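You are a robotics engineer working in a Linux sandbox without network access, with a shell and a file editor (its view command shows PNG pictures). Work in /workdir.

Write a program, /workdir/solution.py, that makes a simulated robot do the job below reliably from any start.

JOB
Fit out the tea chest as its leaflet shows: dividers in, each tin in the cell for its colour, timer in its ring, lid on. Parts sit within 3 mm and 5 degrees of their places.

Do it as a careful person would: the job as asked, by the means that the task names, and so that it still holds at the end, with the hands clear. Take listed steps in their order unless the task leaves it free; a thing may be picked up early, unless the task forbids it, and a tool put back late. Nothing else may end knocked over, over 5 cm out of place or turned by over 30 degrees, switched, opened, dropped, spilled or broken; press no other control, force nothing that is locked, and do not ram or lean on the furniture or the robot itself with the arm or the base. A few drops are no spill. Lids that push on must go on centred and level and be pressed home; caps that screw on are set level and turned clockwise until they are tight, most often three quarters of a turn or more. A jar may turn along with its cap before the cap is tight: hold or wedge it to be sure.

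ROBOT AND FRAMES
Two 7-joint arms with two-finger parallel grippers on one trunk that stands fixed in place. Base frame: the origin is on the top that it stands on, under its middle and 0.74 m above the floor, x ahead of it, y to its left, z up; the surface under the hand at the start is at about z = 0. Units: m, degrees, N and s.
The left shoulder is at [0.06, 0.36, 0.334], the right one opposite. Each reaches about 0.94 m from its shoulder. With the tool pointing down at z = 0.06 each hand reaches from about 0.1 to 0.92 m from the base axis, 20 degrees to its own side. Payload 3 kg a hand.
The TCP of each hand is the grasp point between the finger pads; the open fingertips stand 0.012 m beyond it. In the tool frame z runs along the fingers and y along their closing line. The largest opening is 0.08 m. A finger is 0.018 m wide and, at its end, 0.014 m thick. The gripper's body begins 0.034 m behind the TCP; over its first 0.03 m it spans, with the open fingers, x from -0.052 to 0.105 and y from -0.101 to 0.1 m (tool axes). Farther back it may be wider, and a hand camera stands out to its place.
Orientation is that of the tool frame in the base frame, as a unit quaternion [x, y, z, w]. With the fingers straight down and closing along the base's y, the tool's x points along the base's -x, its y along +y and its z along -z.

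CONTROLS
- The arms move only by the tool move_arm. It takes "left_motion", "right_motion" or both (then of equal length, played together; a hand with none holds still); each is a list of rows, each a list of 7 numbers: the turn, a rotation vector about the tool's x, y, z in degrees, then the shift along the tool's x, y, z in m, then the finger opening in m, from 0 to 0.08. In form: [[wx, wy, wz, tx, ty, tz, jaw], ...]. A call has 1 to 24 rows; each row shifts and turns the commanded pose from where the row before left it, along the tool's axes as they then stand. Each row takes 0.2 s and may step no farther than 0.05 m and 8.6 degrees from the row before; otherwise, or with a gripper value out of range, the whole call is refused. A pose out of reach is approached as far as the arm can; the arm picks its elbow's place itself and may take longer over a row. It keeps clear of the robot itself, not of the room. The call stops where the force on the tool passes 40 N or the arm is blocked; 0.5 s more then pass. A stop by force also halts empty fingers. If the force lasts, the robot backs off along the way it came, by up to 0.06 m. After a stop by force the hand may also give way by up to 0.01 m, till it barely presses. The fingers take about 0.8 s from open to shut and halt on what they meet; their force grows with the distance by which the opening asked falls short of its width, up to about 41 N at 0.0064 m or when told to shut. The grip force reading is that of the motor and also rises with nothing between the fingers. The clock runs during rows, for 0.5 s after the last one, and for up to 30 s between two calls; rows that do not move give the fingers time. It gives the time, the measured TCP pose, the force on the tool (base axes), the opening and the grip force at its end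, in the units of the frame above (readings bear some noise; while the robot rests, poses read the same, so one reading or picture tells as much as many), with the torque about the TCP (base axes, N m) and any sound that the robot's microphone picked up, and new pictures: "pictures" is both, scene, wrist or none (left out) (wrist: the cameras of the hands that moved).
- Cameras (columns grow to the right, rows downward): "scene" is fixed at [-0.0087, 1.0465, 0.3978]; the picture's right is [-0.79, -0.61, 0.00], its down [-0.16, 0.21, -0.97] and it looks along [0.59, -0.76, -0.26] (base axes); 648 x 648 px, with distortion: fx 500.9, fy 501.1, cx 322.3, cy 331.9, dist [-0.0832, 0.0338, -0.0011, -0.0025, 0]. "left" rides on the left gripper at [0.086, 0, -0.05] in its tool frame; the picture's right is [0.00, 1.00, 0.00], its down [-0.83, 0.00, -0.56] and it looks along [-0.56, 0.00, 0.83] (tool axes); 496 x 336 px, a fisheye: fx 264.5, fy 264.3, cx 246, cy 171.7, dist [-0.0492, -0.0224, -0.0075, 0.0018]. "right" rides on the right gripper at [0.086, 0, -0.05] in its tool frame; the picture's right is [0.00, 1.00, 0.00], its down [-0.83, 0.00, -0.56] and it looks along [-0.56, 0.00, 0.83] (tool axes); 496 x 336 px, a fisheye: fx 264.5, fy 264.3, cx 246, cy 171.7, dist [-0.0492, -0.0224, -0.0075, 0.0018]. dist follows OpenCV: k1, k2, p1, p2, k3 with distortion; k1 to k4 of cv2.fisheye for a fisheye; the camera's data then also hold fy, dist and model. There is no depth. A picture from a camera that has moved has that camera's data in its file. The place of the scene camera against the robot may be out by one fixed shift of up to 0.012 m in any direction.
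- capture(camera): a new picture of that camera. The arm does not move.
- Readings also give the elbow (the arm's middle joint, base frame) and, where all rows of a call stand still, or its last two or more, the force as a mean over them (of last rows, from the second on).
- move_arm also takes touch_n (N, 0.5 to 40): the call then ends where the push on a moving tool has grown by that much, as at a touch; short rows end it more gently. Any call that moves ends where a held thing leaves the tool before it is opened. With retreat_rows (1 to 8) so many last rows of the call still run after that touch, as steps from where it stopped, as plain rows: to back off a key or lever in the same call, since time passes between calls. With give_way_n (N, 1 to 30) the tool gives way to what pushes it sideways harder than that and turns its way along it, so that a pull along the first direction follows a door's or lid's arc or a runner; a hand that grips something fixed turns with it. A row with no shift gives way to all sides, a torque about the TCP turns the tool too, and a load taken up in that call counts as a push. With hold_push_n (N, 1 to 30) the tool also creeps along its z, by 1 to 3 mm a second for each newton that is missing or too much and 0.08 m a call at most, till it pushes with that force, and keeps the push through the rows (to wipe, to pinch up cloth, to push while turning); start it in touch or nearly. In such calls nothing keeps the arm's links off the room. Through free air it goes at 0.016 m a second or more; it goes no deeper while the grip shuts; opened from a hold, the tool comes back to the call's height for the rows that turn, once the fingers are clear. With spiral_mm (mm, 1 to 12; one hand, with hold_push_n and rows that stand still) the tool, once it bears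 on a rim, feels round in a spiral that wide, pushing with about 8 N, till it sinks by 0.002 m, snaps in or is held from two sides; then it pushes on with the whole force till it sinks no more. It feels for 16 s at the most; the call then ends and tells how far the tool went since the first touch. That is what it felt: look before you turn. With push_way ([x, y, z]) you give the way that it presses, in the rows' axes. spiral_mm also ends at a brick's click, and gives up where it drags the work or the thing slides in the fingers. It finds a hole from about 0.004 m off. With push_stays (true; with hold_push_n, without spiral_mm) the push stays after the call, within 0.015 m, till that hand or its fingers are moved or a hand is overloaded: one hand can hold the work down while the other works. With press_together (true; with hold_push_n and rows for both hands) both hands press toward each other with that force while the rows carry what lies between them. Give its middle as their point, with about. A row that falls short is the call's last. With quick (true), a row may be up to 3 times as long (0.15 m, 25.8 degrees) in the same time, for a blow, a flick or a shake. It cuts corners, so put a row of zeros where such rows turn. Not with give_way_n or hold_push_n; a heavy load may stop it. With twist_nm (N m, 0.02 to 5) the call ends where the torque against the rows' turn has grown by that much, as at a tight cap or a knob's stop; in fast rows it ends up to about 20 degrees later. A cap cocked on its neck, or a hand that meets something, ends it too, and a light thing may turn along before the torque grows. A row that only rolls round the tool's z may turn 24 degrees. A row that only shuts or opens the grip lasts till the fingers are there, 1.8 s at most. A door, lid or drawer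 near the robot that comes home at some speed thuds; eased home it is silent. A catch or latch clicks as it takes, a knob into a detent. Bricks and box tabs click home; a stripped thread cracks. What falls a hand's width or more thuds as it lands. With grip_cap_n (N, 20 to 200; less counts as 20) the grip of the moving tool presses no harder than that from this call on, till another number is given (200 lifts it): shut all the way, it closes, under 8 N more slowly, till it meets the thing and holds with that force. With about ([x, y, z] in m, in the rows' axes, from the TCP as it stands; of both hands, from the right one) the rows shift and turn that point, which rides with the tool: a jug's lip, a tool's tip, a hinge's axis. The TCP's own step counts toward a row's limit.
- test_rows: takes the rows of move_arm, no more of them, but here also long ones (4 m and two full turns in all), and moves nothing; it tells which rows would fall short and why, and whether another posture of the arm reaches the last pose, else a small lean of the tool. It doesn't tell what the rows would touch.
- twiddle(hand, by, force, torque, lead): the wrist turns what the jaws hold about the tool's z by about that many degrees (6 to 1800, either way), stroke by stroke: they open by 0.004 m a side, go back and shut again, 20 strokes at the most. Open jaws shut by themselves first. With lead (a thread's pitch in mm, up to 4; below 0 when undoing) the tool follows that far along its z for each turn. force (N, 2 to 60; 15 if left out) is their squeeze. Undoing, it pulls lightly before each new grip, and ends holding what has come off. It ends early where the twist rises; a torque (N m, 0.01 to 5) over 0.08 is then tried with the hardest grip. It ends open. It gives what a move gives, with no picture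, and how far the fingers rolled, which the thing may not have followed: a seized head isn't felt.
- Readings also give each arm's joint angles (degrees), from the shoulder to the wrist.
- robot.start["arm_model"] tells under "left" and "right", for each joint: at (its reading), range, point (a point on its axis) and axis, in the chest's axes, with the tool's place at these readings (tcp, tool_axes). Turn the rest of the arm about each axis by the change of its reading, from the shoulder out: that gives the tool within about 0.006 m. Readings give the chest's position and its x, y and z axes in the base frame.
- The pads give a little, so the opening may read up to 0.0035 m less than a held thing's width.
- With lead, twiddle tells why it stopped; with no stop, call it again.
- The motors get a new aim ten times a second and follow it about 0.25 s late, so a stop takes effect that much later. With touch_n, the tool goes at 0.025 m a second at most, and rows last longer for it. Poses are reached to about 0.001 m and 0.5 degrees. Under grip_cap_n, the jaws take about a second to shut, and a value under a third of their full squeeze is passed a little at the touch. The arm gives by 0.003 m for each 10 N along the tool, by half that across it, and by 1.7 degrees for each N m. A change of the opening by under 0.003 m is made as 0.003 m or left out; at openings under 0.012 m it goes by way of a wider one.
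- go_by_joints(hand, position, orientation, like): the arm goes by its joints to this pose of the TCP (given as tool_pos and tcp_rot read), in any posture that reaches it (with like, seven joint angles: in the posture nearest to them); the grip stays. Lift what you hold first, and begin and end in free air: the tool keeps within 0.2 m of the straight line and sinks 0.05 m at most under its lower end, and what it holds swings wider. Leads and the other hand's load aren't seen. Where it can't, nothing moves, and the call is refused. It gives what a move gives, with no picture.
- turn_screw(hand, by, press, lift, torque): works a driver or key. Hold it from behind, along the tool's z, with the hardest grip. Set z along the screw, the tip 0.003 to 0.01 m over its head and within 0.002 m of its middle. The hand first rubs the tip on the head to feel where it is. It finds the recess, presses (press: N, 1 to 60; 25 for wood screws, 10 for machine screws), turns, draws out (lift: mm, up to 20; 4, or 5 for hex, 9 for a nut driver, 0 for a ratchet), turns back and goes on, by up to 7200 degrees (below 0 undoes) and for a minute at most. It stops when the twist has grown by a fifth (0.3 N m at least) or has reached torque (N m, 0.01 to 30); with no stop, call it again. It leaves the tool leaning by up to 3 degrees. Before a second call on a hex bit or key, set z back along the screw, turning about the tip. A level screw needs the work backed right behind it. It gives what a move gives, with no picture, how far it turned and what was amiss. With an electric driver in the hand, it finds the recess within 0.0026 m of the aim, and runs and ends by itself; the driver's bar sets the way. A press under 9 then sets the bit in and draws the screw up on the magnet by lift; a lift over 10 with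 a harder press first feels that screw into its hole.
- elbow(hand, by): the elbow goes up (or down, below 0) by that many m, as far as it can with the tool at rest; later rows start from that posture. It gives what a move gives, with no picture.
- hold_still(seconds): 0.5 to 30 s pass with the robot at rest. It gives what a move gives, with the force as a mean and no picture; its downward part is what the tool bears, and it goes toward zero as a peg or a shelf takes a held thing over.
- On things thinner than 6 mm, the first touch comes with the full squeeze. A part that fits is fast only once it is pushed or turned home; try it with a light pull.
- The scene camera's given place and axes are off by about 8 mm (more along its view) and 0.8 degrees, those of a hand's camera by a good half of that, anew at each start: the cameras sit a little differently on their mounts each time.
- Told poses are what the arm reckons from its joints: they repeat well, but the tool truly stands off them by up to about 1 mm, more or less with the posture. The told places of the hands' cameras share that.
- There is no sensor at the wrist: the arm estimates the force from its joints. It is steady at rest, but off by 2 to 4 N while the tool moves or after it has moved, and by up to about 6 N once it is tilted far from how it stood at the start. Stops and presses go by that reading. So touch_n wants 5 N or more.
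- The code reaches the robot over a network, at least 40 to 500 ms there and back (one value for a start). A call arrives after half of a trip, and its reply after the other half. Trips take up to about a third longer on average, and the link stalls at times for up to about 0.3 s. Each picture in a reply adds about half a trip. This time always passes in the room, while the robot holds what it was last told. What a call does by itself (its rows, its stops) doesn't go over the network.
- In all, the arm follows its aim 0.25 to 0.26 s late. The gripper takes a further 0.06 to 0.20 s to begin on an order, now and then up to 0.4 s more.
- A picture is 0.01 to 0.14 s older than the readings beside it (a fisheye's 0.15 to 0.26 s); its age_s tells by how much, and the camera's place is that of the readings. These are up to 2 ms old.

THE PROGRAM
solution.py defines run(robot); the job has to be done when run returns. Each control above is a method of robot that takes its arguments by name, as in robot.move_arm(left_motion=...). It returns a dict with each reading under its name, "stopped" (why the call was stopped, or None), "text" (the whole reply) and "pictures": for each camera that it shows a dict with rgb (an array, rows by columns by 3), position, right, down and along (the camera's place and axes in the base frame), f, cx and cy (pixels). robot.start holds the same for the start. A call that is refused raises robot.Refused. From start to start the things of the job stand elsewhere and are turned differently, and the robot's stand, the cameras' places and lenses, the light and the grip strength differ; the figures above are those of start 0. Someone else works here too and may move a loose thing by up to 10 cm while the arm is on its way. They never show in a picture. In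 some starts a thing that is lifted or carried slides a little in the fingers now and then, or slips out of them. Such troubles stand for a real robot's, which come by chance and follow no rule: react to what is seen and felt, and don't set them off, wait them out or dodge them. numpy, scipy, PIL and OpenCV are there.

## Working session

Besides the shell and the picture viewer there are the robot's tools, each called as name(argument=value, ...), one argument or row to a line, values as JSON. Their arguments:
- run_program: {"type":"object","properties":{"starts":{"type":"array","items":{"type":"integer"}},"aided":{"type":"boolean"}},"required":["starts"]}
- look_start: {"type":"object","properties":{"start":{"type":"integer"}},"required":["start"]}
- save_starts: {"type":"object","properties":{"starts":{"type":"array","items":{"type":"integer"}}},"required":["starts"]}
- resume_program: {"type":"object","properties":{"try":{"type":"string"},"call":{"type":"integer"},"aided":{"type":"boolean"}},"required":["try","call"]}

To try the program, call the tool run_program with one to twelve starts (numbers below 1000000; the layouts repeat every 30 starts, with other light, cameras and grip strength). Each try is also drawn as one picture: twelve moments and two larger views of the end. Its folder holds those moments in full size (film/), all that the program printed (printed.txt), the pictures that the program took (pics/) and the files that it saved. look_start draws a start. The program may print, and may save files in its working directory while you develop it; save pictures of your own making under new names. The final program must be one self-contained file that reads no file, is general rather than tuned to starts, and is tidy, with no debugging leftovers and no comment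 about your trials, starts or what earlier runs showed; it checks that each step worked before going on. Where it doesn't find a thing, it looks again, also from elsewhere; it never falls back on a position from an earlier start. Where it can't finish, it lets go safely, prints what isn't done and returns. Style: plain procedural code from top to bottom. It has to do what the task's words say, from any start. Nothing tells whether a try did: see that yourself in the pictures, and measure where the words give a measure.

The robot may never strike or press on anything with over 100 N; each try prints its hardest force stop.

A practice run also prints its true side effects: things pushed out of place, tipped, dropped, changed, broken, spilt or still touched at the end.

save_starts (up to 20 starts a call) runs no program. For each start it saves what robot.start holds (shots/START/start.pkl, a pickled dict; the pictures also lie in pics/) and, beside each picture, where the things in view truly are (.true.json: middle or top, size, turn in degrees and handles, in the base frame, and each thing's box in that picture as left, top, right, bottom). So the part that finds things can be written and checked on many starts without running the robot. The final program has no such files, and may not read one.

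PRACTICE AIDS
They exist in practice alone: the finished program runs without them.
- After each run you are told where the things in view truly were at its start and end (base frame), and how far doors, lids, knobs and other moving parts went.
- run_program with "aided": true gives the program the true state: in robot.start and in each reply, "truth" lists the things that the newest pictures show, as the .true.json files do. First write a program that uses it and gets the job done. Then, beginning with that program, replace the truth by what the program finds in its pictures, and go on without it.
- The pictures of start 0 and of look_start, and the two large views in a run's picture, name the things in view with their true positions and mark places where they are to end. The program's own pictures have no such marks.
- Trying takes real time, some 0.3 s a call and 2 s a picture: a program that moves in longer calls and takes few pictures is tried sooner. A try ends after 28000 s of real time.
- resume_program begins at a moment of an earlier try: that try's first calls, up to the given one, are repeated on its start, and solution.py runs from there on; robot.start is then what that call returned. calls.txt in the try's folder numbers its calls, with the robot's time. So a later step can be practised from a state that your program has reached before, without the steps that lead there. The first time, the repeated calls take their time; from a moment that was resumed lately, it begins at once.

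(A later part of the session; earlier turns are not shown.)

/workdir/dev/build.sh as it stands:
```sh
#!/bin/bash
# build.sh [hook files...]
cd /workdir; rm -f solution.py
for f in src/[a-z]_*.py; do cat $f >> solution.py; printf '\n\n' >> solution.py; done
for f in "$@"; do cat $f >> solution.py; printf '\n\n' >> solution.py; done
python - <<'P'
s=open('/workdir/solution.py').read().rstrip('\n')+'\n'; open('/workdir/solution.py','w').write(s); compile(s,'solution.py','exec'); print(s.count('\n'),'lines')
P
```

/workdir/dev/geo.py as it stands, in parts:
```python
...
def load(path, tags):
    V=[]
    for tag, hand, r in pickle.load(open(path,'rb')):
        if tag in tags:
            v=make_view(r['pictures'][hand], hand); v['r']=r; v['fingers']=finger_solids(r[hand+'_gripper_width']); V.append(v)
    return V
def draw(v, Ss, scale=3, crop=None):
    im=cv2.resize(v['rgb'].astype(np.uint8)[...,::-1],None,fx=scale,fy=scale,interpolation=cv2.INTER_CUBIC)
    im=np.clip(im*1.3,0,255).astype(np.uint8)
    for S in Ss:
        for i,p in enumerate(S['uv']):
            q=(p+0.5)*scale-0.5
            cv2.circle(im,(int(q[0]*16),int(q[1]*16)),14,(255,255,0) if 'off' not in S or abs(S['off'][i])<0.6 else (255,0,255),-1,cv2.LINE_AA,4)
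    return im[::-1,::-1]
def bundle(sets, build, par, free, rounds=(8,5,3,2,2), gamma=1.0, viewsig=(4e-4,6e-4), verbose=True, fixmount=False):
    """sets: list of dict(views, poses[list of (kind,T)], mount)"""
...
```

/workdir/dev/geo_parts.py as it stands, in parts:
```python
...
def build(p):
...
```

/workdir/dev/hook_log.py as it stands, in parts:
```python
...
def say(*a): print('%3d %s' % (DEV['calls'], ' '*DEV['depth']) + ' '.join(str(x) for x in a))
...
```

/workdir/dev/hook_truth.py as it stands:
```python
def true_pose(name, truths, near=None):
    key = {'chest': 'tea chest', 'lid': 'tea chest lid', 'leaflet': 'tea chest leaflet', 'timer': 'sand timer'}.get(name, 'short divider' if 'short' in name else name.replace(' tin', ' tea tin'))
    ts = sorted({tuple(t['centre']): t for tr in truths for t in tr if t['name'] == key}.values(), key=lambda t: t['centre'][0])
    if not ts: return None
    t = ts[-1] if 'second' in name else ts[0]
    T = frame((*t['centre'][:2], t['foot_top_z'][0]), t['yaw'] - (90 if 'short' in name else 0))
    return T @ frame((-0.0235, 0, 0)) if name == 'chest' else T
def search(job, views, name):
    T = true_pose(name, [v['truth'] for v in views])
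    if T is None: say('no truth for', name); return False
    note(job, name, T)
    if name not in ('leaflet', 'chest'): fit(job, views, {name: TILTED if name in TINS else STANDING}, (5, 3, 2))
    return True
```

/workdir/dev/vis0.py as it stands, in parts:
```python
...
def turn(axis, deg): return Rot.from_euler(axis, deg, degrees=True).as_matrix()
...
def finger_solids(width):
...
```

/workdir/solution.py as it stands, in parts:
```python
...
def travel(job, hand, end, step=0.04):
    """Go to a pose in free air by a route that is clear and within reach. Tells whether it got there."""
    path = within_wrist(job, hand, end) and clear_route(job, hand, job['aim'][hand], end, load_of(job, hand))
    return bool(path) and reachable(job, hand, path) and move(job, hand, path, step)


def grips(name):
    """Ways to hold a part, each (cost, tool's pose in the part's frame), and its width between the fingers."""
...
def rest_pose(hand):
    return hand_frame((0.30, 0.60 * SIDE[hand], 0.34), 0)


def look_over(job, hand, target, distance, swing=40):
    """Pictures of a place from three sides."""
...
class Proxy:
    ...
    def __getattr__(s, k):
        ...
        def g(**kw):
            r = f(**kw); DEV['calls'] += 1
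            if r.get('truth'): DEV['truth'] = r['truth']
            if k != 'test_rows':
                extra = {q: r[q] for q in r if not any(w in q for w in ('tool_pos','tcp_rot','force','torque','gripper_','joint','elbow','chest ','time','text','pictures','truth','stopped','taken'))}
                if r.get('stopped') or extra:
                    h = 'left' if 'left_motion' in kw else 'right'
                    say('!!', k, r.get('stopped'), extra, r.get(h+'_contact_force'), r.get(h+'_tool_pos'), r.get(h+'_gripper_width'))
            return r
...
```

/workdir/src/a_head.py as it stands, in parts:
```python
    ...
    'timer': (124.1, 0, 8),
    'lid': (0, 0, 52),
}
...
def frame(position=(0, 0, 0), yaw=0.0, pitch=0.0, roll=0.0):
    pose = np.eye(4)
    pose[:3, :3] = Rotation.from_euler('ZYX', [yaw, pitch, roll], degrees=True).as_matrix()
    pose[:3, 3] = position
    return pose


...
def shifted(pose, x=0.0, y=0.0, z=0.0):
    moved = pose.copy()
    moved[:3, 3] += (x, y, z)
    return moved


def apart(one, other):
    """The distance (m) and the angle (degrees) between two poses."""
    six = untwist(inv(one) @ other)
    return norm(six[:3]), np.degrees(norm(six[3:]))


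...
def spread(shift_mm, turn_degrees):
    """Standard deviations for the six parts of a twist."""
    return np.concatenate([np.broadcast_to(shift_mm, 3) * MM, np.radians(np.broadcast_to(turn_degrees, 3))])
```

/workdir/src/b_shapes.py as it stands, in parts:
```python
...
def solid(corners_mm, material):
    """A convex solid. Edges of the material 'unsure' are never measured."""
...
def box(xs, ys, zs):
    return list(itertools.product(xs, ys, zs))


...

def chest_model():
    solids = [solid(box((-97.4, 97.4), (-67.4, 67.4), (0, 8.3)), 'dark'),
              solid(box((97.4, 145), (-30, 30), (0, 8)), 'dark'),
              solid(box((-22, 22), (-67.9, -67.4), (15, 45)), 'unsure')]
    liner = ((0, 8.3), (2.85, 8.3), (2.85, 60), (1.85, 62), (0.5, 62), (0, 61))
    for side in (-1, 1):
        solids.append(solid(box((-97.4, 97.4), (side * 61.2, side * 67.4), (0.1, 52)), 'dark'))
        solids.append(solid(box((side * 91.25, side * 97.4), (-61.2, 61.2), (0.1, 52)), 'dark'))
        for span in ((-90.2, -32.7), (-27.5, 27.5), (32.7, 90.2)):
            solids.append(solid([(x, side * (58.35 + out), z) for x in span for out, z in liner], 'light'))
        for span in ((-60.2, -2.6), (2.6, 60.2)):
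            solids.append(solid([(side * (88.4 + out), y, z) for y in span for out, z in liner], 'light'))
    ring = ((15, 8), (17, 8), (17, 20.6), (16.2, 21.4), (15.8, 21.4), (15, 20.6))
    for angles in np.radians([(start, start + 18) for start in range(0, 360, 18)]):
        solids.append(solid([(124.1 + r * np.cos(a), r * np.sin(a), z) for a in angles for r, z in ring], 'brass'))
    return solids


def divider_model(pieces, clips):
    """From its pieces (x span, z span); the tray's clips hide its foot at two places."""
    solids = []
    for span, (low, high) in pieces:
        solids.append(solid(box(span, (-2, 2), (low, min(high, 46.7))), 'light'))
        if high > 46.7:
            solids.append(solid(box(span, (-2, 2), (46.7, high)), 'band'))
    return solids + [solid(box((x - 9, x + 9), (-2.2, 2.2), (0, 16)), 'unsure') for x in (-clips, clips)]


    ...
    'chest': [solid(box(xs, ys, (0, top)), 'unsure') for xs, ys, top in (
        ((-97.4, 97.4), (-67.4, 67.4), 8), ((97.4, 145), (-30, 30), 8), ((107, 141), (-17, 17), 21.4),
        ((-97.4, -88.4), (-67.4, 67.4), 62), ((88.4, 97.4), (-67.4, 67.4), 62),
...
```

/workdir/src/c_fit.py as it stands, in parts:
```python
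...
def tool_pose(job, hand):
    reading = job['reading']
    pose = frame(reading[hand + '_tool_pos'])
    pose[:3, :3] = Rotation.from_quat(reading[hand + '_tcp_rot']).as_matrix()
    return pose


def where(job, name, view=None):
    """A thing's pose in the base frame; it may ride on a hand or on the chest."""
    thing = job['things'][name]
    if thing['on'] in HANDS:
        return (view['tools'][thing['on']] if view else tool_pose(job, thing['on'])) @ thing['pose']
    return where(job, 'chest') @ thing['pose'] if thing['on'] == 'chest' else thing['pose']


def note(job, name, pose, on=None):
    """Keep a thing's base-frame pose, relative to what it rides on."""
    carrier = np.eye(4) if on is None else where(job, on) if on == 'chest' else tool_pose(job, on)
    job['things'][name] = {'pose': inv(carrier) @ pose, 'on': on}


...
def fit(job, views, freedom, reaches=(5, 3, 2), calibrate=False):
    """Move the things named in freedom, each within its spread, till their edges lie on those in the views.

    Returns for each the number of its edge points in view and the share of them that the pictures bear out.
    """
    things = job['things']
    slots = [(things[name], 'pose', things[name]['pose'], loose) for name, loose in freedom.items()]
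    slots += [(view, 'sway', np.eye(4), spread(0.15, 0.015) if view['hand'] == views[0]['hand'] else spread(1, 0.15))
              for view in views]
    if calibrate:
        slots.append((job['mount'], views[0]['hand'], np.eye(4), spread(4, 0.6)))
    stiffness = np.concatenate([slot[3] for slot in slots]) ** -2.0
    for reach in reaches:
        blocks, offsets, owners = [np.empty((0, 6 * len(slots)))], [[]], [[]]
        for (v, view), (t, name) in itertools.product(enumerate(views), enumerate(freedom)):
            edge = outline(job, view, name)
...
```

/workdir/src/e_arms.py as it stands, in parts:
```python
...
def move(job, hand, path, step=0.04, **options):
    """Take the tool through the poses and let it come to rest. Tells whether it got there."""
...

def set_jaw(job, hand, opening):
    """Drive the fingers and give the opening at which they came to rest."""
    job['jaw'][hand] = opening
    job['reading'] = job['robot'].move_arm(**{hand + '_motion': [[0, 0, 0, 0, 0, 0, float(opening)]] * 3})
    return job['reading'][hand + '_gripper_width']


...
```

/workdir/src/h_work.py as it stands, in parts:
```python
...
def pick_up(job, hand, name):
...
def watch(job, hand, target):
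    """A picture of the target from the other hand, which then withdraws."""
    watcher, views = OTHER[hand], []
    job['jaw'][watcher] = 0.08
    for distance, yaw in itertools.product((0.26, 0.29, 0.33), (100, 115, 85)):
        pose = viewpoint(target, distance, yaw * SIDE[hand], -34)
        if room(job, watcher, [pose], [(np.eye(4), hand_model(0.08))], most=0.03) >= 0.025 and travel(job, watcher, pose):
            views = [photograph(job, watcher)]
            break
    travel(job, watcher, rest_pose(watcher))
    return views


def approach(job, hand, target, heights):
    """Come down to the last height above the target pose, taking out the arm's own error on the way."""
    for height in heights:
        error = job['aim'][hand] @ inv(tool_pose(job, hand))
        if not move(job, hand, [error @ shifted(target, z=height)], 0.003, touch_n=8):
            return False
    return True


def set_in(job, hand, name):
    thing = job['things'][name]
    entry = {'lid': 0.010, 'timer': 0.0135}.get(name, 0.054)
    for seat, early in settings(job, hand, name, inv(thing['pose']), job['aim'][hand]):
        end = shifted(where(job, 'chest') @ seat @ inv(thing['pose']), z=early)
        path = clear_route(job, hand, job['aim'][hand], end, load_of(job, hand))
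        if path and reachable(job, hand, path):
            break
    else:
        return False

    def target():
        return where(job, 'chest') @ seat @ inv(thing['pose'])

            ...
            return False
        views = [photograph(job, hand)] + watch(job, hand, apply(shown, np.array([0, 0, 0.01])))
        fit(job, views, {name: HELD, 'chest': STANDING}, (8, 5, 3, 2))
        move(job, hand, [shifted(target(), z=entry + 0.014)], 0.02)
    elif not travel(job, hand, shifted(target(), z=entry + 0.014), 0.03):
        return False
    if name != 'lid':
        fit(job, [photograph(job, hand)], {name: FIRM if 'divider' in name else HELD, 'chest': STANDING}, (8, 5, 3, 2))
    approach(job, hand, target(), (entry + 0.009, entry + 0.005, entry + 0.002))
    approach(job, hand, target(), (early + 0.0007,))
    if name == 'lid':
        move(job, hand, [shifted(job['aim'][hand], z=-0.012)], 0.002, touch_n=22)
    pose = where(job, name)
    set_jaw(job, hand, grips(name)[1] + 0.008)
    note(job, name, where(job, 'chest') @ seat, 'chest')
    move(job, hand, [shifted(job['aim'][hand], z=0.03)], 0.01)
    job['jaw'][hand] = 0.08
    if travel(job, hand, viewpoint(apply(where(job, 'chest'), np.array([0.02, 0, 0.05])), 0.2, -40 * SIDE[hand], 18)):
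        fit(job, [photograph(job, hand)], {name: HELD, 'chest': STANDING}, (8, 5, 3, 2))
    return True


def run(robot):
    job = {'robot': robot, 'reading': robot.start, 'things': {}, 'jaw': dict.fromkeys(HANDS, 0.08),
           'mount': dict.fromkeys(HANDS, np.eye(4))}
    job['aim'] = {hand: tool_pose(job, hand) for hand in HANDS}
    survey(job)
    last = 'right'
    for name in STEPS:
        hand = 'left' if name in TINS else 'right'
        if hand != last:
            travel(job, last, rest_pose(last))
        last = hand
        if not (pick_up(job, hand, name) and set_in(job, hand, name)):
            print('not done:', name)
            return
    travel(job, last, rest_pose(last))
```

```bash
cd /workdir; sed -i "s/'stopped','taken'))/'stopped','taken','head'))/" dev/hook_log.py; grep -v "move_arm None" runs/010_start10/printed.txt | sed 's/; the commanded pose now lies.*got//' | cut -c1-200 | head -135
```

```text
 21 fit [6, 9, 12, 15, 18, 21] chest 2266 0.83 d(-0.1 1.5 0.9 | 0.3 -0.0 0.0) mount(-1.5 -1.1 6.1 | 0.2 -0.3 -0.3)
 30 fit [24, 27, 30] red tin 162 0.97 d(2.4 -0.3 0.0 | -0.0 0.0 -0.8) 
 30 fit [24, 27, 30] green tin 161 0.95 d(-1.5 1.6 -0.3 | 0.0 -0.2 0.4) 
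 30 fit [24, 27, 30] blue tin 128 0.70 d(-1.9 -4.3 3.9 | 0.1 -1.1 -6.6) 
 30 fit [24, 27, 30] yellow tin 154 0.84 d(0.6 -4.6 2.7 | -1.0 0.8 -9.1) 
 30 fit [24, 27, 30] black tin 113 0.89 d(-1.1 -1.4 0.3 | 0.2 0.3 0.5) 
 30 fit [24, 27, 30] orange tin 111 0.71 d(1.9 2.4 -0.6 | -0.1 -1.1 0.2) 
 50 fit [35, 38, 41, 44, 47, 50] chest 2025 0.82 d(-0.4 -1.6 -0.1 | 0.1 0.0 0.0) mount(1.4 -0.9 -4.7 | -0.0 -0.2 -0.5)
 60 fit [54, 57, 60] long divider 194 0.90 d(0.8 -0.5 -0.2 | 0.3 0.0 0.1) 
 60 fit [54, 57, 60] first short divider 143 0.92 d(-2.2 -0.3 -0.2 | 0.1 0.0 -0.0) 
 60 fit [54, 57, 60] second short divider 117 0.92 d(-0.1 -0.8 -0.1 | -0.1 -0.0 0.0) 
 60 fit [54, 57, 60] timer 58 0.71 d(0.0 0.2 -0.2 | -0.1 -0.0 -0.0) 
 60 fit [54, 57, 60] lid 303 0.85 d(0.4 -0.7 -0.6 | 0.2 0.0 0.2) 
 62 > pick_up right long divider t=96 real 107
 64  plan_grasp s40 [107.  25.  -0.] open 0.022
 67  fit [67] long divider 185 0.77 d(0.1 0.1 0.2 | 0.0 0.0 -0.0) 
 69  fit [69] long divider 204 0.77 d(0.4 -0.1 0.2 | -0.0 0.0 0.0) 
 71  set_jaw 0.0000 -> 0.0033 33.0 N
 72 > set_in right long divider t=110 real 128
 81  fit [76, 79] long divider 238 0.75 d(-1.5 -0.1 -1.6 | -0.2 0.0 0.1); chest 764 0.85 d(0.1 0.5 -0.3 | 0.0 -0.0 0.0) 
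 83  fit [83] long divider 139 0.54 d(-0.0 0.1 0.0 | 0.0 -0.0 -0.1); chest 664 0.95 d(-0.4 -0.4 -0.4 | -0.0 0.0 0.2) 
 86  approach True h56 part in chest (0.4 0.2 63.7 | 0.0 0.1 0.1) F [-0.2, -0.3, 1.2]
 87  approach True h1 part in chest (0.2 -0.2 10.4 | -0.0 -0.1 -0.1) F [-0.6, 3.7, 2.8]
 88  set_jaw 0.0120 -> 0.0123 0.1 N
 92  fit [92] long divider 112 0.65 d(0.0 0.4 0.1 | -0.0 -0.0 0.8) AT(0.0 0.4 8.1 | -0.0 -0.0 0.8); chest 365 0.70 d(0.3 0.5 0.3 | -0.1 -0.1 0.1) 
 92 > pick_up right first short divider t=146 real 202
 94  plan_grasp s27 [107.  25.   0.] open 0.022
 97  fit [97] first short divider 76 0.99 d(0.2 0.7 -0.0 | 0.2 -0.0 -0.0) 
 99  fit [99] first short divider 143 0.86 d(-0.2 -0.4 0.2 | 0.0 0.0 0.0) 
101  set_jaw 0.0000 -> 0.0033 33.0 N
102 > set_in right first short divider t=160 real 219
111  fit [106, 109] first short divider 133 0.68 d(0.8 -1.6 -1.2 | 0.2 -0.4 -0.6); chest 698 0.87 d(0.0 -1.3 -0.0 | 0.1 0.2 -0.1) 
113  fit [113] first short divider 70 0.37 d(-0.0 0.1 -0.0 | 0.0 -0.0 -0.1); chest 542 0.92 d(0.1 0.1 0.0 | 0.0 0.0 0.1) 
116  approach True h56 part in chest (-30.6 1.0 64.6 | 90.0 -0.2 0.2) F [-0.3, -0.6, 0.0]
117  approach True h1 part in chest (-29.1 -0.5 8.5 | 90.0 0.0 -0.4) F [0.8, -0.7, 0.4]
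118  set_jaw 0.0120 -> 0.0123 0.1 N
123  fit [123] first short divider 58 0.78 d(-0.0 0.2 0.0 | -0.3 0.2 0.9) AT(-30.3 -0.0 8.0 | 89.7 0.2 0.9); chest 350 0.72 d(-0.1 1.2 0.3 | -0.1 -0.2 0.0) 
123 > pick_up right second short divider t=196 real 277
125  plan_grasp s27 [107.  25.  -0.] open 0.022
128  fit [128] second short divider 105 0.92 d(-1.5 0.6 0.0 | 0.3 -0.0 -0.0) 
130  fit [130] second short divider 143 0.88 d(-0.6 -0.4 0.3 | 0.0 -0.0 0.0) 
132  set_jaw 0.0000 -> 0.0033 32.7 N
133 > set_in right second short divider t=210 real 295
142  fit [137, 140] second short divider 142 0.70 d(1.1 -0.2 -2.2 | 0.5 -0.3 -0.1); chest 710 0.87 d(-0.1 -1.5 -0.5 | 0.1 0.1 -0.0) 
144  fit [144] second short divider 76 0.41 d(0.0 -0.1 0.0 | -0.0 0.0 0.0); chest 537 0.91 d(-0.0 0.2 -0.1 | 0.0 0.0 -0.1) 
147  approach True h56 part in chest (29.9 -0.4 63.9 | 90.1 -0.0 -0.0) F [0.6, 0.2, 0.4]
148  approach True h1 part in chest (30.2 -0.5 9.9 | 90.1 -0.0 -0.0) F [0.1, 1.2, -0.1]
149  set_jaw 0.0120 -> 0.0123 0.0 N
154  fit [154] second short divider 65 0.52 d(0.1 1.4 0.7 | -0.1 0.0 -4.0) AT(28.7 0.1 8.7 | 89.9 0.0 -4.0); chest 331 0.69 d(-0.0 1.6 0.3 | -0.2 -0.1 0.1) 
156 > pick_up left red tin t=251 real 358
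158  plan_grasp s0 [69. 11.  0.] open 0.052
161  fit [161] red tin 150 0.88 d(-0.9 1.2 -0.9 | -0.1 -0.0 0.1) 
163  fit [163] red tin 193 0.95 d(-0.1 0.3 -0.4 | 0.0 -0.0 0.4) 
165  set_jaw 0.0000 -> 0.0332 32.9 N
166 > set_in left red tin t=264 real 375
171  fit [171] red tin 156 0.93 d(-0.8 -0.1 0.7 | 0.0 0.4 0.9); chest 203 0.80 d(0.6 0.7 0.3 | 0.0 -0.1 -0.1) 
174  approach True h56 part in chest (-59.7 30.4 64.6 | -89.9 -0.0 -0.0) F [1.3, -0.8, -2.9]
175  approach True h1 part in chest (-61.2 29.8 8.9 | -89.9 -0.0 -0.0) F [0.9, -0.4, 1.6]
176  set_jaw 0.0420 -> 0.0422 0.1 N
180  fit [180] red tin 38 0.92 d(-1.1 -1.0 2.2 | -0.1 -1.3 0.4) AT(-61.2 31.2 10.2 | -90.1 -1.3 0.4); chest 292 0.73 d(-0.2 0.2 0.3 | 0.2 -0.1 -0.0) 
180 > pick_up left green tin t=288 real 413
182  plan_grasp s0 [24. 10. -0.] open 0.052
185  fit [185] green tin 152 0.89 d(-0.5 -1.2 -0.5 | 0.2 0.2 -0.0) 
187  fit [187] green tin 191 0.92 d(-0.2 -0.1 -0.2 | -0.0 0.1 -0.0) 
189  set_jaw 0.0000 -> 0.0332 32.6 N
190 > set_in left green tin t=302 real 427
194  fit [194] green tin 179 0.88 d(1.7 -1.9 0.2 | -0.2 0.1 0.1); chest 258 0.96 d(0.3 -0.4 -0.0 | -0.1 0.0 0.1) 
197  approach True h56 part in chest (-0.1 31.1 64.0 | -179.9 0.0 -0.2) F [1.5, -0.3, -1.0]
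198  approach True h1 part in chest (-1.2 29.4 8.4 | -179.9 0.0 -0.2) F [2.2, -0.7, -0.2]
199  set_jaw 0.0420 -> 0.0422 0.0 N
203  fit [203] green tin 18 0.56 d(-1.3 -1.2 1.2 | -0.7 -1.1 0.6) AT(1.3 31.3 9.2 | 179.3 -1.1 0.6); chest 278 0.77 d(-0.2 0.8 0.3 | 0.1 -0.0 -0.0) 
203 > pick_up left blue tin t=324 real 459
205  plan_grasp s0 [-24.  11.   7.] open 0.052
208  fit [208] blue tin 154 0.62 d(0.6 -0.1 -0.8 | -0.5 0.1 -0.0) 
210  fit [210] blue tin 192 0.61 d(-0.2 -0.2 -0.3 | -0.1 0.1 -0.1) 
212  set_jaw 0.0000 -> 0.0332 33.1 N
213 > set_in left blue tin t=337 real 476
217  fit [217] blue tin 171 0.95 d(0.3 -3.6 0.6 | 1.0 5.0 0.3); chest 176 0.91 d(0.3 -0.6 -0.1 | -0.0 -0.0 0.1) 
220  approach True h56 part in chest (60.5 30.1 64.6 | 179.9 -0.0 -0.3) F [1.4, 0.8, -1.7]
221  approach True h1 part in chest (59.4 29.4 9.7 | -179.6 0.1 0.2) F [2.6, 0.6, -0.6]
222  set_jaw 0.0420 -> 0.0422 0.0 N
226  fit [226] blue tin 16 0.50 d(-0.9 -0.9 1.1 | -0.0 -0.9 0.8) AT(61.1 31.0 9.1 | 180.0 -0.9 0.8); chest 270 0.77 d(-0.3 1.1 0.0 | 0.0 0.1 -0.1) 
226 > pick_up left yellow tin t=359 real 508
228  plan_grasp s0 [42. 19.  1.] open 0.052
231  fit [231] yellow tin 153 0.63 d(-1.2 0.2 0.9 | 0.8 0.0 -0.1) 
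233  fit [233] yellow tin 194 0.75 d(-0.1 -0.0 1.0 | 0.3 0.1 -0.3) 
235  set_jaw 0.0000 -> 0.0330 33.5 N
236 > set_in left yellow tin t=374 real 525
241  fit [241] yellow tin 170 0.89 d(-1.3 -2.9 -0.5 | -0.5 -0.8 -2.5); chest 213 0.61 d(0.2 -1.1 -1.0 | -0.2 -0.1 0.1) 
244  approach True h56 part in chest (-59.5 -29.6 64.3 | -89.9 0.1 0.3) F [1.7, -1.1, -3.6]
245    !! move_arm stopped in row 20 (left hand): the force on the tool changed by as much as was asked {'head pan, tilt': [13.2, 61.4]} [0.2, -1.3, -0.6] [0.2864, 0.2245, 0.0834] 0.033
245   move short left by (0.9 -0.0 -2.3 | -0.1 -0.3 -0.0) joints [-32.1, -41.3, 94.2, 171.2, 73.9, 38.6, -101.1]
245  approach False h1 part in chest (-58.6 -31.0 9.8 | -90.2 -0.2 0.3) F [0.2, -1.3, -0.6]
246  set_jaw 0.0420 -> 0.0420 0.0 N
250  fit [250] yellow tin 19 0.47 d(-0.2 -1.0 0.2 | -0.0 -0.1 0.8) AT(-61.2 -29.9 8.2 | -90.0 -0.1 0.8); chest 257 0.68 d(-0.3 1.4 0.4 | 0.1 -0.0 -0.1) 
250 > pick_up left black tin t=398 real 564
252  plan_grasp s0 [15. 11. -0.] open 0.052
255  fit [255] black tin 152 0.97 d(0.5 -0.4 -0.9 | -0.3 0.0 -0.3) 
257  fit [257] black tin 190 0.96 d(0.1 -0.4 -0.2 | 0.0 0.0 -0.4) 
259  set_jaw 0.0000 -> 0.0332 33.0 N
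260 > set_in left black tin t=411 real 582
264  fit [264] black tin 177 0.73 d(0.4 1.1 -0.0 | -0.2 -0.2 -0.4); chest 202 0.98 d(0.3 -1.4 0.5 | -0.0 0.1 -0.0) 
267  approach True h56 part in chest (-0.4 -30.1 64.1 | 90.2 0.2 0.4) F [1.4, 0.2, -2.0]
268  approach True h1 part in chest (0.1 -29.8 8.6 | 90.3 -0.1 -0.3) F [0.9, 0.1, -0.7]
269  set_jaw 0.0420 -> 0.0422 0.0 N
273  fit [273] black tin 18 0.33 d(1.2 0.2 0.4 | -0.1 0.8 -0.1) AT(-0.2 -28.9 8.4 | 89.9 0.8 -0.1); chest 245 0.71 d(-0.4 0.7 0.1 | 0.0 0.0 -0.1) 
273 > pick_up left orange tin t=433 real 621
310  plan_grasp s0 [11. 25. -1.] open 0.052
313  fit [313] orange tin 143 0.81 d(-0.7 0.0 -0.0 | -0.1 0.0 0.1) 
315  fit [315] orange tin 177 0.86 d(-0.2 -0.3 -0.4 | 0.3 0.1 0.2) 
317  set_jaw 0.0000 -> 0.0332 33.1 N
318 > set_in left orange tin t=452 real 653
323  fit [323] orange tin 155 0.93 d(-2.1 -0.8 0.3 | -0.2 0.3 0.2); chest 121 0.87 d(-0.9 -0.8 0.2 | -0.1 0.0 -0.1) 
326  approach True h56 part in chest (59.0 -29.8 63.9 | -90.4 0.1 -0.3) F [1.1, -0.9, -3.1]
327  approach True h1 part in chest (61.3 -30.5 8.8 | -90.1 0.0 0.1) F [2.4, -0.9, -2.7]
328  set_jaw 0.0420 -> 0.0422 0.0 N
332  fit [332] orange tin 29 0.76 d(1.0 3.3 1.0 | -0.2 0.8 -2.7) AT(63.5 -31.1 9.0 | -90.2 0.8 -2.7); chest 232 0.70 d(0.8 0.7 -0.0 | 0.0 0.1 -0.1) 
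334 > pick_up right timer t=479 real 693
336  plan_grasp s0 [17. 10. -0.] open 0.044
339  fit [339] timer 78 0.79 d(-0.2 0.8 0.0 | 0.8 -0.1 0.1) 
341  fit [341] timer 108 0.71 d(-0.1 0.3 -0.3 | 0.7 -0.1 0.1) 
343  set_jaw 0.0000 -> 0.0246 33.0 N
344 > set_in right timer t=493 real 713
348  fit [348] timer 105 0.76 d(0.1 -0.3 0.4 | -0.0 -0.8 0.1); chest 255 0.78 d(-1.2 -2.9 0.0 | 0.2 0.2 0.1) 
351  approach True h16 part in chest (123.6 0.1 23.2 | 104.7 -0.1 0.2) F [-0.8, -0.6, 0.9]
352  approach True h1 part in chest (124.3 0.3 8.8 | 105.3 -0.1 -0.4) F [0.1, -0.5, 0.8]
353  set_jaw 0.0340 -> 0.0345 0.1 N
355  travel FAILED right (272.6 110.9 243.4 | -140.0 -18.0 180.0)
355 > pick_up right lid t=509 real 739
417  plan_grasp s0 [-73.  10.   0.] open 0.046
421  fit [421] lid 225 0.72 d(0.4 1.1 1.4 | 0.1 -0.0 -0.0) 
423  fit [423] lid 246 0.85 d(0.0 -0.9 -1.6 | 0.0 -0.0 -0.1) 
425  set_jaw 0.0000 -> 0.0275 33.3 N
426 > set_in right lid t=534 real 771
436  fit [431, 434] lid 313 0.82 d(0.1 -2.1 0.7 | -0.0 0.1 -0.4); chest 162 0.81 d(0.2 0.8 -0.1 | -0.1 -0.1 0.1) 
```

View /workdir/runs/010_start10/film.png

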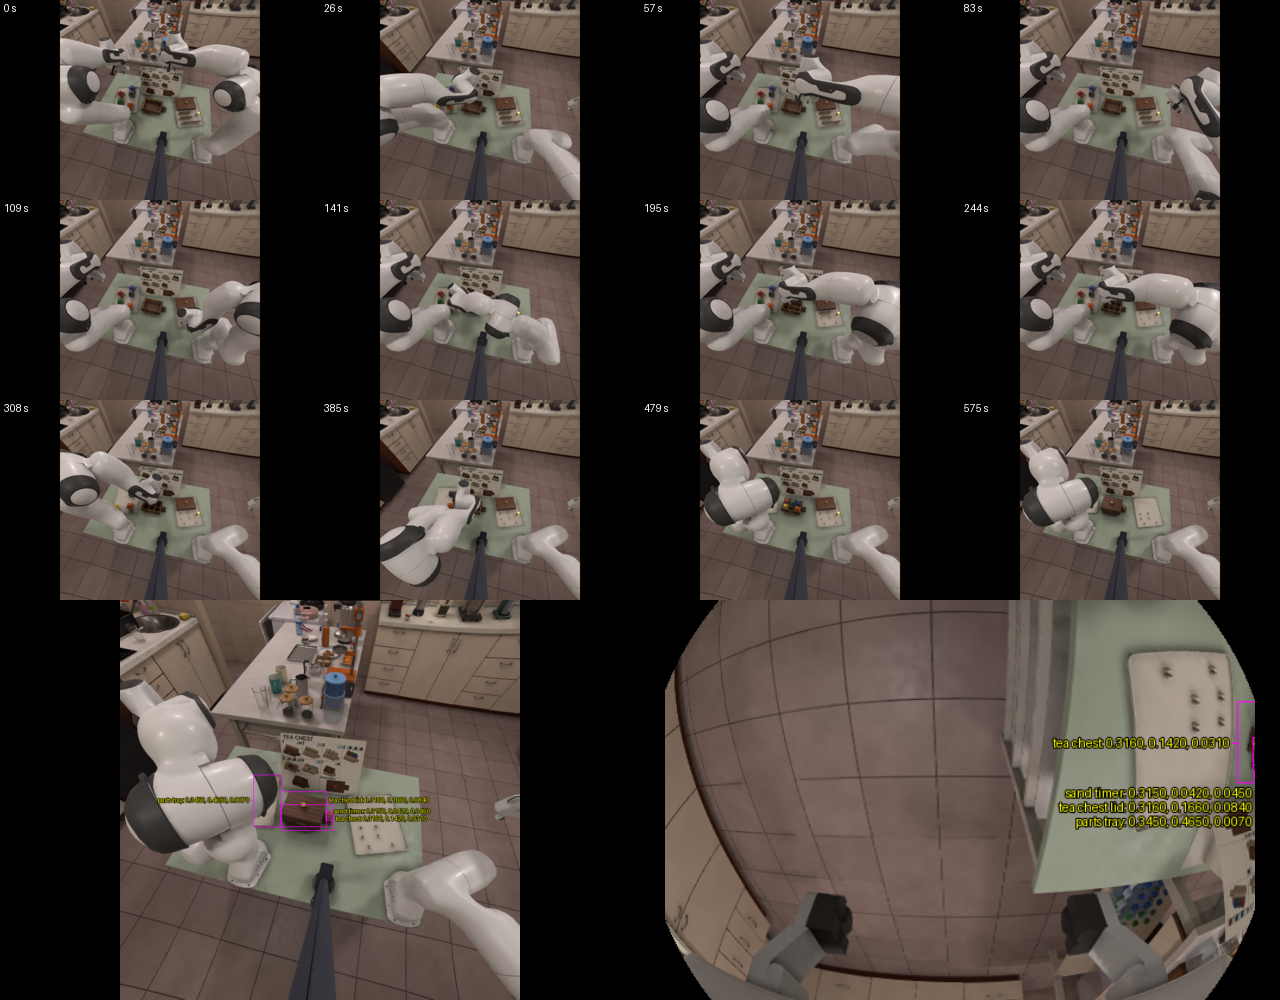

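```bash
cd /workdir/dev; cat > geo_chest2.py <<'E'
from geo_chest import *
import geo_chest
def load2(path, ids):
    V=[]
    for e in pickle.load(open(path,'rb')):
        if e[0]=='view' and e[1]['id'] in ids:
            v=e[1]; V.append(dict(hand=v['hand'],told=v['told'],f=v['focal'],c=v['centre'],th=np.linspace(0,1.3,600),thd=v['radii'],rgb=v['rgb'].astype(np.float32),size=(496,336),fingers=finger_solids(0.08)))
    return V
sets,par=pickle.load(open('/tmp/chest.pkl','rb'))
T=frame([0.316,0.142,0],turn('z',-91))@frame([-0.0235,0,0])
sets.append(dict(views=load2('../runs/010_start10/log.pkl',[12,15,18,21]),poses=[('chest',T)],z=[0],mount=np.array([-.0015,-.0011,.0061,-.005,-.005,.003])))
sets.append(dict(views=load2('../runs/010_start10/log.pkl',[41,44,47,50]),poses=[('chest',T)],z=[0],mount=np.array([.0014,-.0009,-.0047,-.008,-.003,0])))
par.update(wz=.054,fz=.010,ldz=.010,df=0.,ox=.0975,oy=.0675,z0=0.0005,lz=.0625)
bundle(sets,build,par,[],rounds=(6,4,3),verbose=False,gamma=2.2)
bundle(sets,build,par,'z0 lz lox loy lix liy sx sw co coz ci ciz lx ly rx ro ri rz ox oy'.split(),rounds=(3,2,2,2),gamma=2.2)
bundle(sets,build,par,'z0 wz ldz lz lox loy lix liy sx sw co coz ci ciz lx ly rx ro ri rz ox oy'.split(),rounds=(2,2),gamma=2.2)
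pickle.dump((sets,par),open('/tmp/chest2.pkl','wb'))
V=sets[0]['views']
cv2.imwrite('../v/a.png',np.hstack([draw(V[8],[],7)[700:1700,900:1850],draw(V[9],V[9]['S'],7)[700:1700,1150:2100]]))
E
time python geo_chest2.py
```

```text
{}
mount mm [1.15 1.71 4.79] deg [0.55 0.66 0.15] view dev mm [0.11 0.14 0.14] deg [0.004 0.003 0.003]
   chest [ 2.951e+02  7.403e+01 -2.400e-01] [-9.008e+01  3.000e-02 -3.000e-02]
mount mm [0.5  2.69 7.91] deg [ 0.   -0.4  -0.04] view dev mm [0.08 0.06 0.07] deg [0.002 0.004 0.006]
   chest [ 3.3731e+02 -1.5440e+01 -7.0000e-02] [-8.772e+01 -1.100e-01  5.000e-02]
mount mm [-1.45 -0.78  4.89] deg [-0.24 -0.27  0.2 ] view dev mm [0.14 0.08 0.05] deg [0.003 0.006 0.001]
   chest [318.15 165.6    0.88] [-9.07e+01 -1.00e-02  8.00e-02]
mount mm [ 1.43 -1.44 -4.64] deg [-0.61 -0.25 -0.01] view dev mm [0.1  0.05 0.04] deg [0.003 0.004 0.001]
   chest [316.31 165.99  -0.4 ] [-9.053e+01 -3.000e-02  1.000e-01]
reach 3 n 15887 median px 0.176
reach 2 n 14650 median px 0.172
reach 2 n 15468 median px 0.169
reach 2 n 15496 median px 0.170
{'z0': '2.27(0.09)', 'lz': '61.31(0.07)', 'lox': '91.02(0.06)', 'loy': '60.99(0.05)', 'lix': '88.29(0.05)', 'liy': '58.25(0.04)', 'sx': '30.09(0.03)', 'sw': '2.72(0.02)', 'co': '0.03(0.04)', 'coz': '0.30(0.34)', 'ci': '0.10(0.04)', 'ciz': '3.31(0.91)', 'lx': '144.93(0.09)', 'ly': '30.13(0.03)', 'rx': '124.08(0.09)', 'ro': '16.68(0.03)', 'ri': '15.18(0.04)', 'rz': '23.14(0.12)', 'ox': '97.44(0.07)', 'oy': '67.57(0.05)'}
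mount mm [0.97 1.59 4.91] deg [0.54 0.71 0.12] view dev mm [0.11 0.12 0.08] deg [0.003 0.003 0.003]
   chest [295.06  74.01  -0.47] [-9.004e+01  6.000e-02 -7.000e-02]
mount mm [0.22 2.52 7.99] deg [-0.03 -0.31 -0.15] view dev mm [0.1  0.05 0.04] deg [0.002 0.003 0.005]
   chest [ 3.372e+02 -1.536e+01 -2.000e-01] [-8.761e+01 -4.000e-02 -1.000e-02]
mount mm [-1.19 -0.6   4.84] deg [-0.21 -0.32  0.18] view dev mm [0.14 0.07 0.05] deg [0.003 0.006 0.001]
   chest [318.13 165.59   0.75] [-9.07e+01  3.00e-02  3.00e-02]
mount mm [ 1.3  -1.32 -4.69] deg [-0.6  -0.23  0.02] view dev mm [0.09 0.05 0.04] deg [0.002 0.004 0.   ]
   chest [316.36 165.99  -0.48] [-9.056e+01 -2.000e-02  8.000e-02]
reach 2 n 15565 median px 0.167
reach 2 n 15544 median px 0.168
{'z0': '1.99(0.11)', 'wz': '53.67(0.08)', 'ldz': '9.28(0.11)', 'lz': '61.08(0.08)', 'lox': '91.06(0.07)', 'loy': '61.05(0.05)', 'lix': '88.18(0.07)', 'liy': '58.18(0.04)', 'sx': '30.09(0.03)', 'sw': '2.73(0.02)', 'co': '0.11(0.03)', 'coz': '1.48(4.00)', 'ci': '0.32(0.04)', 'ciz': '10.94(3.66)', 'lx': '145.04(0.11)', 'ly': '30.21(0.04)', 'rx': '124.13(0.09)', 'ro': '16.69(0.03)', 'ri': '15.20(0.04)', 'rz': '22.74(0.12)', 'ox': '97.46(0.07)', 'oy': '67.58(0.05)'}
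mount mm [0.98 1.51 4.86] deg [0.51 0.71 0.13] view dev mm [0.11 0.11 0.08] deg [0.003 0.003 0.003]
   chest [ 2.9505e+02  7.4010e+01 -1.5000e-01] [-9.005e+01  2.000e-02 -8.000e-02]
mount mm [0.23 2.27 8.01] deg [-0.09 -0.31 -0.12] view dev mm [0.09 0.06 0.05] deg [0.002 0.003 0.005]
   chest [ 3.372e+02 -1.535e+01  5.000e-02] [-8.764e+01 -5.000e-02 -2.000e-02]
mount mm [-1.06 -0.73  4.91] deg [-0.23 -0.34  0.15] view dev mm [0.14 0.08 0.05] deg [0.003 0.006 0.002]
   chest [318.15 165.62   0.97] [-9.067e+01  2.000e-02  2.000e-02]
mount mm [ 1.17 -1.48 -4.64] deg [-0.62 -0.21  0.03] view dev mm [0.08 0.04 0.04] deg [0.002 0.004 0.   ]
   chest [ 3.1637e+02  1.6599e+02 -2.1000e-01] [-9.057e+01 -3.000e-02  7.000e-02]
real	0m21.603s
user	0m22.094s
sys	0m0.904s
```

```bash
cd /workdir/src
python - <<'E'
import re
s=open('a_head.py').read()
s=re.sub(r", 8\),", ", 10),", s).replace("(0, 0, 52)","(0, 0, 54)")
open('a_head.py','w').write(s)
s=open('b_shapes.py').read()
a=s.index("def chest_model"); b=s.index("def divider_model")
s=s[:a]+'''def chest_model():
    solids = [solid(box((-97.45, 97.45), (-67.55, 67.55), (2, 10)), 'dark'),
              solid(box((97.45, 145), (-30.1, 30.1), (2, 9.7)), 'dark'),
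              solid(box((-22, 22), (-68, -67.5), (17, 47)), 'unsure')]
    for side in (-1, 1):
        solids.append(solid(box((-97.45, 97.45), (side * 61.1, side * 67.55), (2.1, 53.9)), 'dark'))
        solids.append(solid(box((side * 91.1, side * 97.45), (-61.1, 61.1), (2.1, 53.9)), 'dark'))
        for span in ((-90.2, -32.8), (-27.4, 27.4), (32.8, 90.2)):
            solids.append(solid(box(span, (side * 58.25, side * 61), (10, 61.3)), 'light'))
        for span in ((-60.2, -2.7), (2.7, 60.2)):
            solids.append(solid(box((side * 88.25, side * 91), span, (10, 61.3)), 'light'))
    ring = ((15.2, 9.7), (16.7, 9.7), (16.7, 22.6), (15.95, 23.1), (15.2, 22.6))
    for angles in np.radians([(start, start + 18) for start in range(0, 360, 18)]):
        solids.append(solid([(124.1 + r * np.cos(a), r * np.sin(a), z) for a in angles for r, z in ring], 'brass'))
    return solids


'''+s[b:]
s=s.replace("(-67.4, 67.4), 8), ((97.4, 145), (-30, 30), 8), ((107, 141), (-17, 17), 21.4)","(-67.4, 67.4), 10), ((97.4, 145), (-30, 30), 10), ((107, 141), (-17, 17), 23.5)")
open('b_shapes.py','w').write(s)
s=open('c_fit.py').read()
s=s.replace("spread(1, 0.15)","spread(2, 0.2)")
open('c_fit.py','w').write(s)
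s=open('e_arms.py').read()
s=s.replace('''def set_jaw(''','''def raise_elbow(job, hand):
    """Work near its base swings an arm's elbow aside; put it back up."""
    if job['reading'][hand + '_elbow'][2] < 0.6 or abs(job['reading'][hand + '_joint angles'][2]) > 30:
        job['reading'] = job['robot'].elbow(hand=hand, by=0.4)
        job['aim'][hand] = tool_pose(job, hand)


def set_jaw(''')
open('e_arms.py','w').write(s)
s=open('h_work.py').read()
s=s.replace('''        error = job['aim'][hand] @ inv(tool_pose(job, hand))
        if not move(job, hand, [error @ shifted(target, z=height)], 0.003, touch_n=8):''','''        if not move(job, hand, [shifted(target, z=height)], 0.003, touch_n=8):''')
s=s.replace("{'lid': 0.010, 'timer': 0.0135}.get(name, 0.054)","{'lid': 0.008, 'timer': 0.0135}.get(name, 0.052)")
s=s.replace("    approach(job, hand, target(), (entry + 0.009, entry + 0.005, entry + 0.002))\n","    approach(job, hand, target(), (entry + 0.008,))\n    approach(job, hand, target(), (entry + 0.002,))\n")
s=s.replace("    job['jaw'][hand] = 0.08\n    if travel(job, hand, viewpoint","    job['jaw'][hand] = 0.08\n    raise_elbow(job, hand)\n    if travel(job, hand, viewpoint")
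s=s.replace("    travel(job, watcher, rest_pose(watcher))\n","    travel(job, watcher, rest_pose(watcher))\n    raise_elbow(job, watcher)\n")
s=s.replace("        if not (pick_up(job, hand, name) and set_in(job, hand, name)):\n            print('not done:', name)\n            return\n",
"""        for attempt in range(2):
            if pick_up(job, hand, name):
                break
            set_jaw(job, hand, grips(name)[1] + 0.018)
            place = where(job, name)[:3, 3]
            note(job, name, where(job, name))
            search(job, look_over(job, hand, place * (1, 1, 0), 0.33), name)
        if not (job['things'][name]['on'] == hand and set_in(job, hand, name)):
            print('not done:', name)
            return
""")
open('h_work.py','w').write(s)
E
cd ..; cat >> dev/hook_log.py <<'E'
_raise_elbow = raise_elbow
def raise_elbow(job, hand):
    a = job['reading'][hand+'_joint angles']; e = job['reading'][hand+'_elbow']; p = tool_pose(job, hand); _raise_elbow(job, hand)
    if a != job['reading'][hand+'_joint angles']: say('elbow', hand, a, e[2], '->', job['reading'][hand+'_joint angles'], job['reading'][hand+'_elbow'][2], 'tool moved %.1f mm' % (apart(p, tool_pose(job, hand))[0]*1000))
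E
dev/build.sh dev/hook_truth.py dev/hook_log.py
```

```text
865 lines
```

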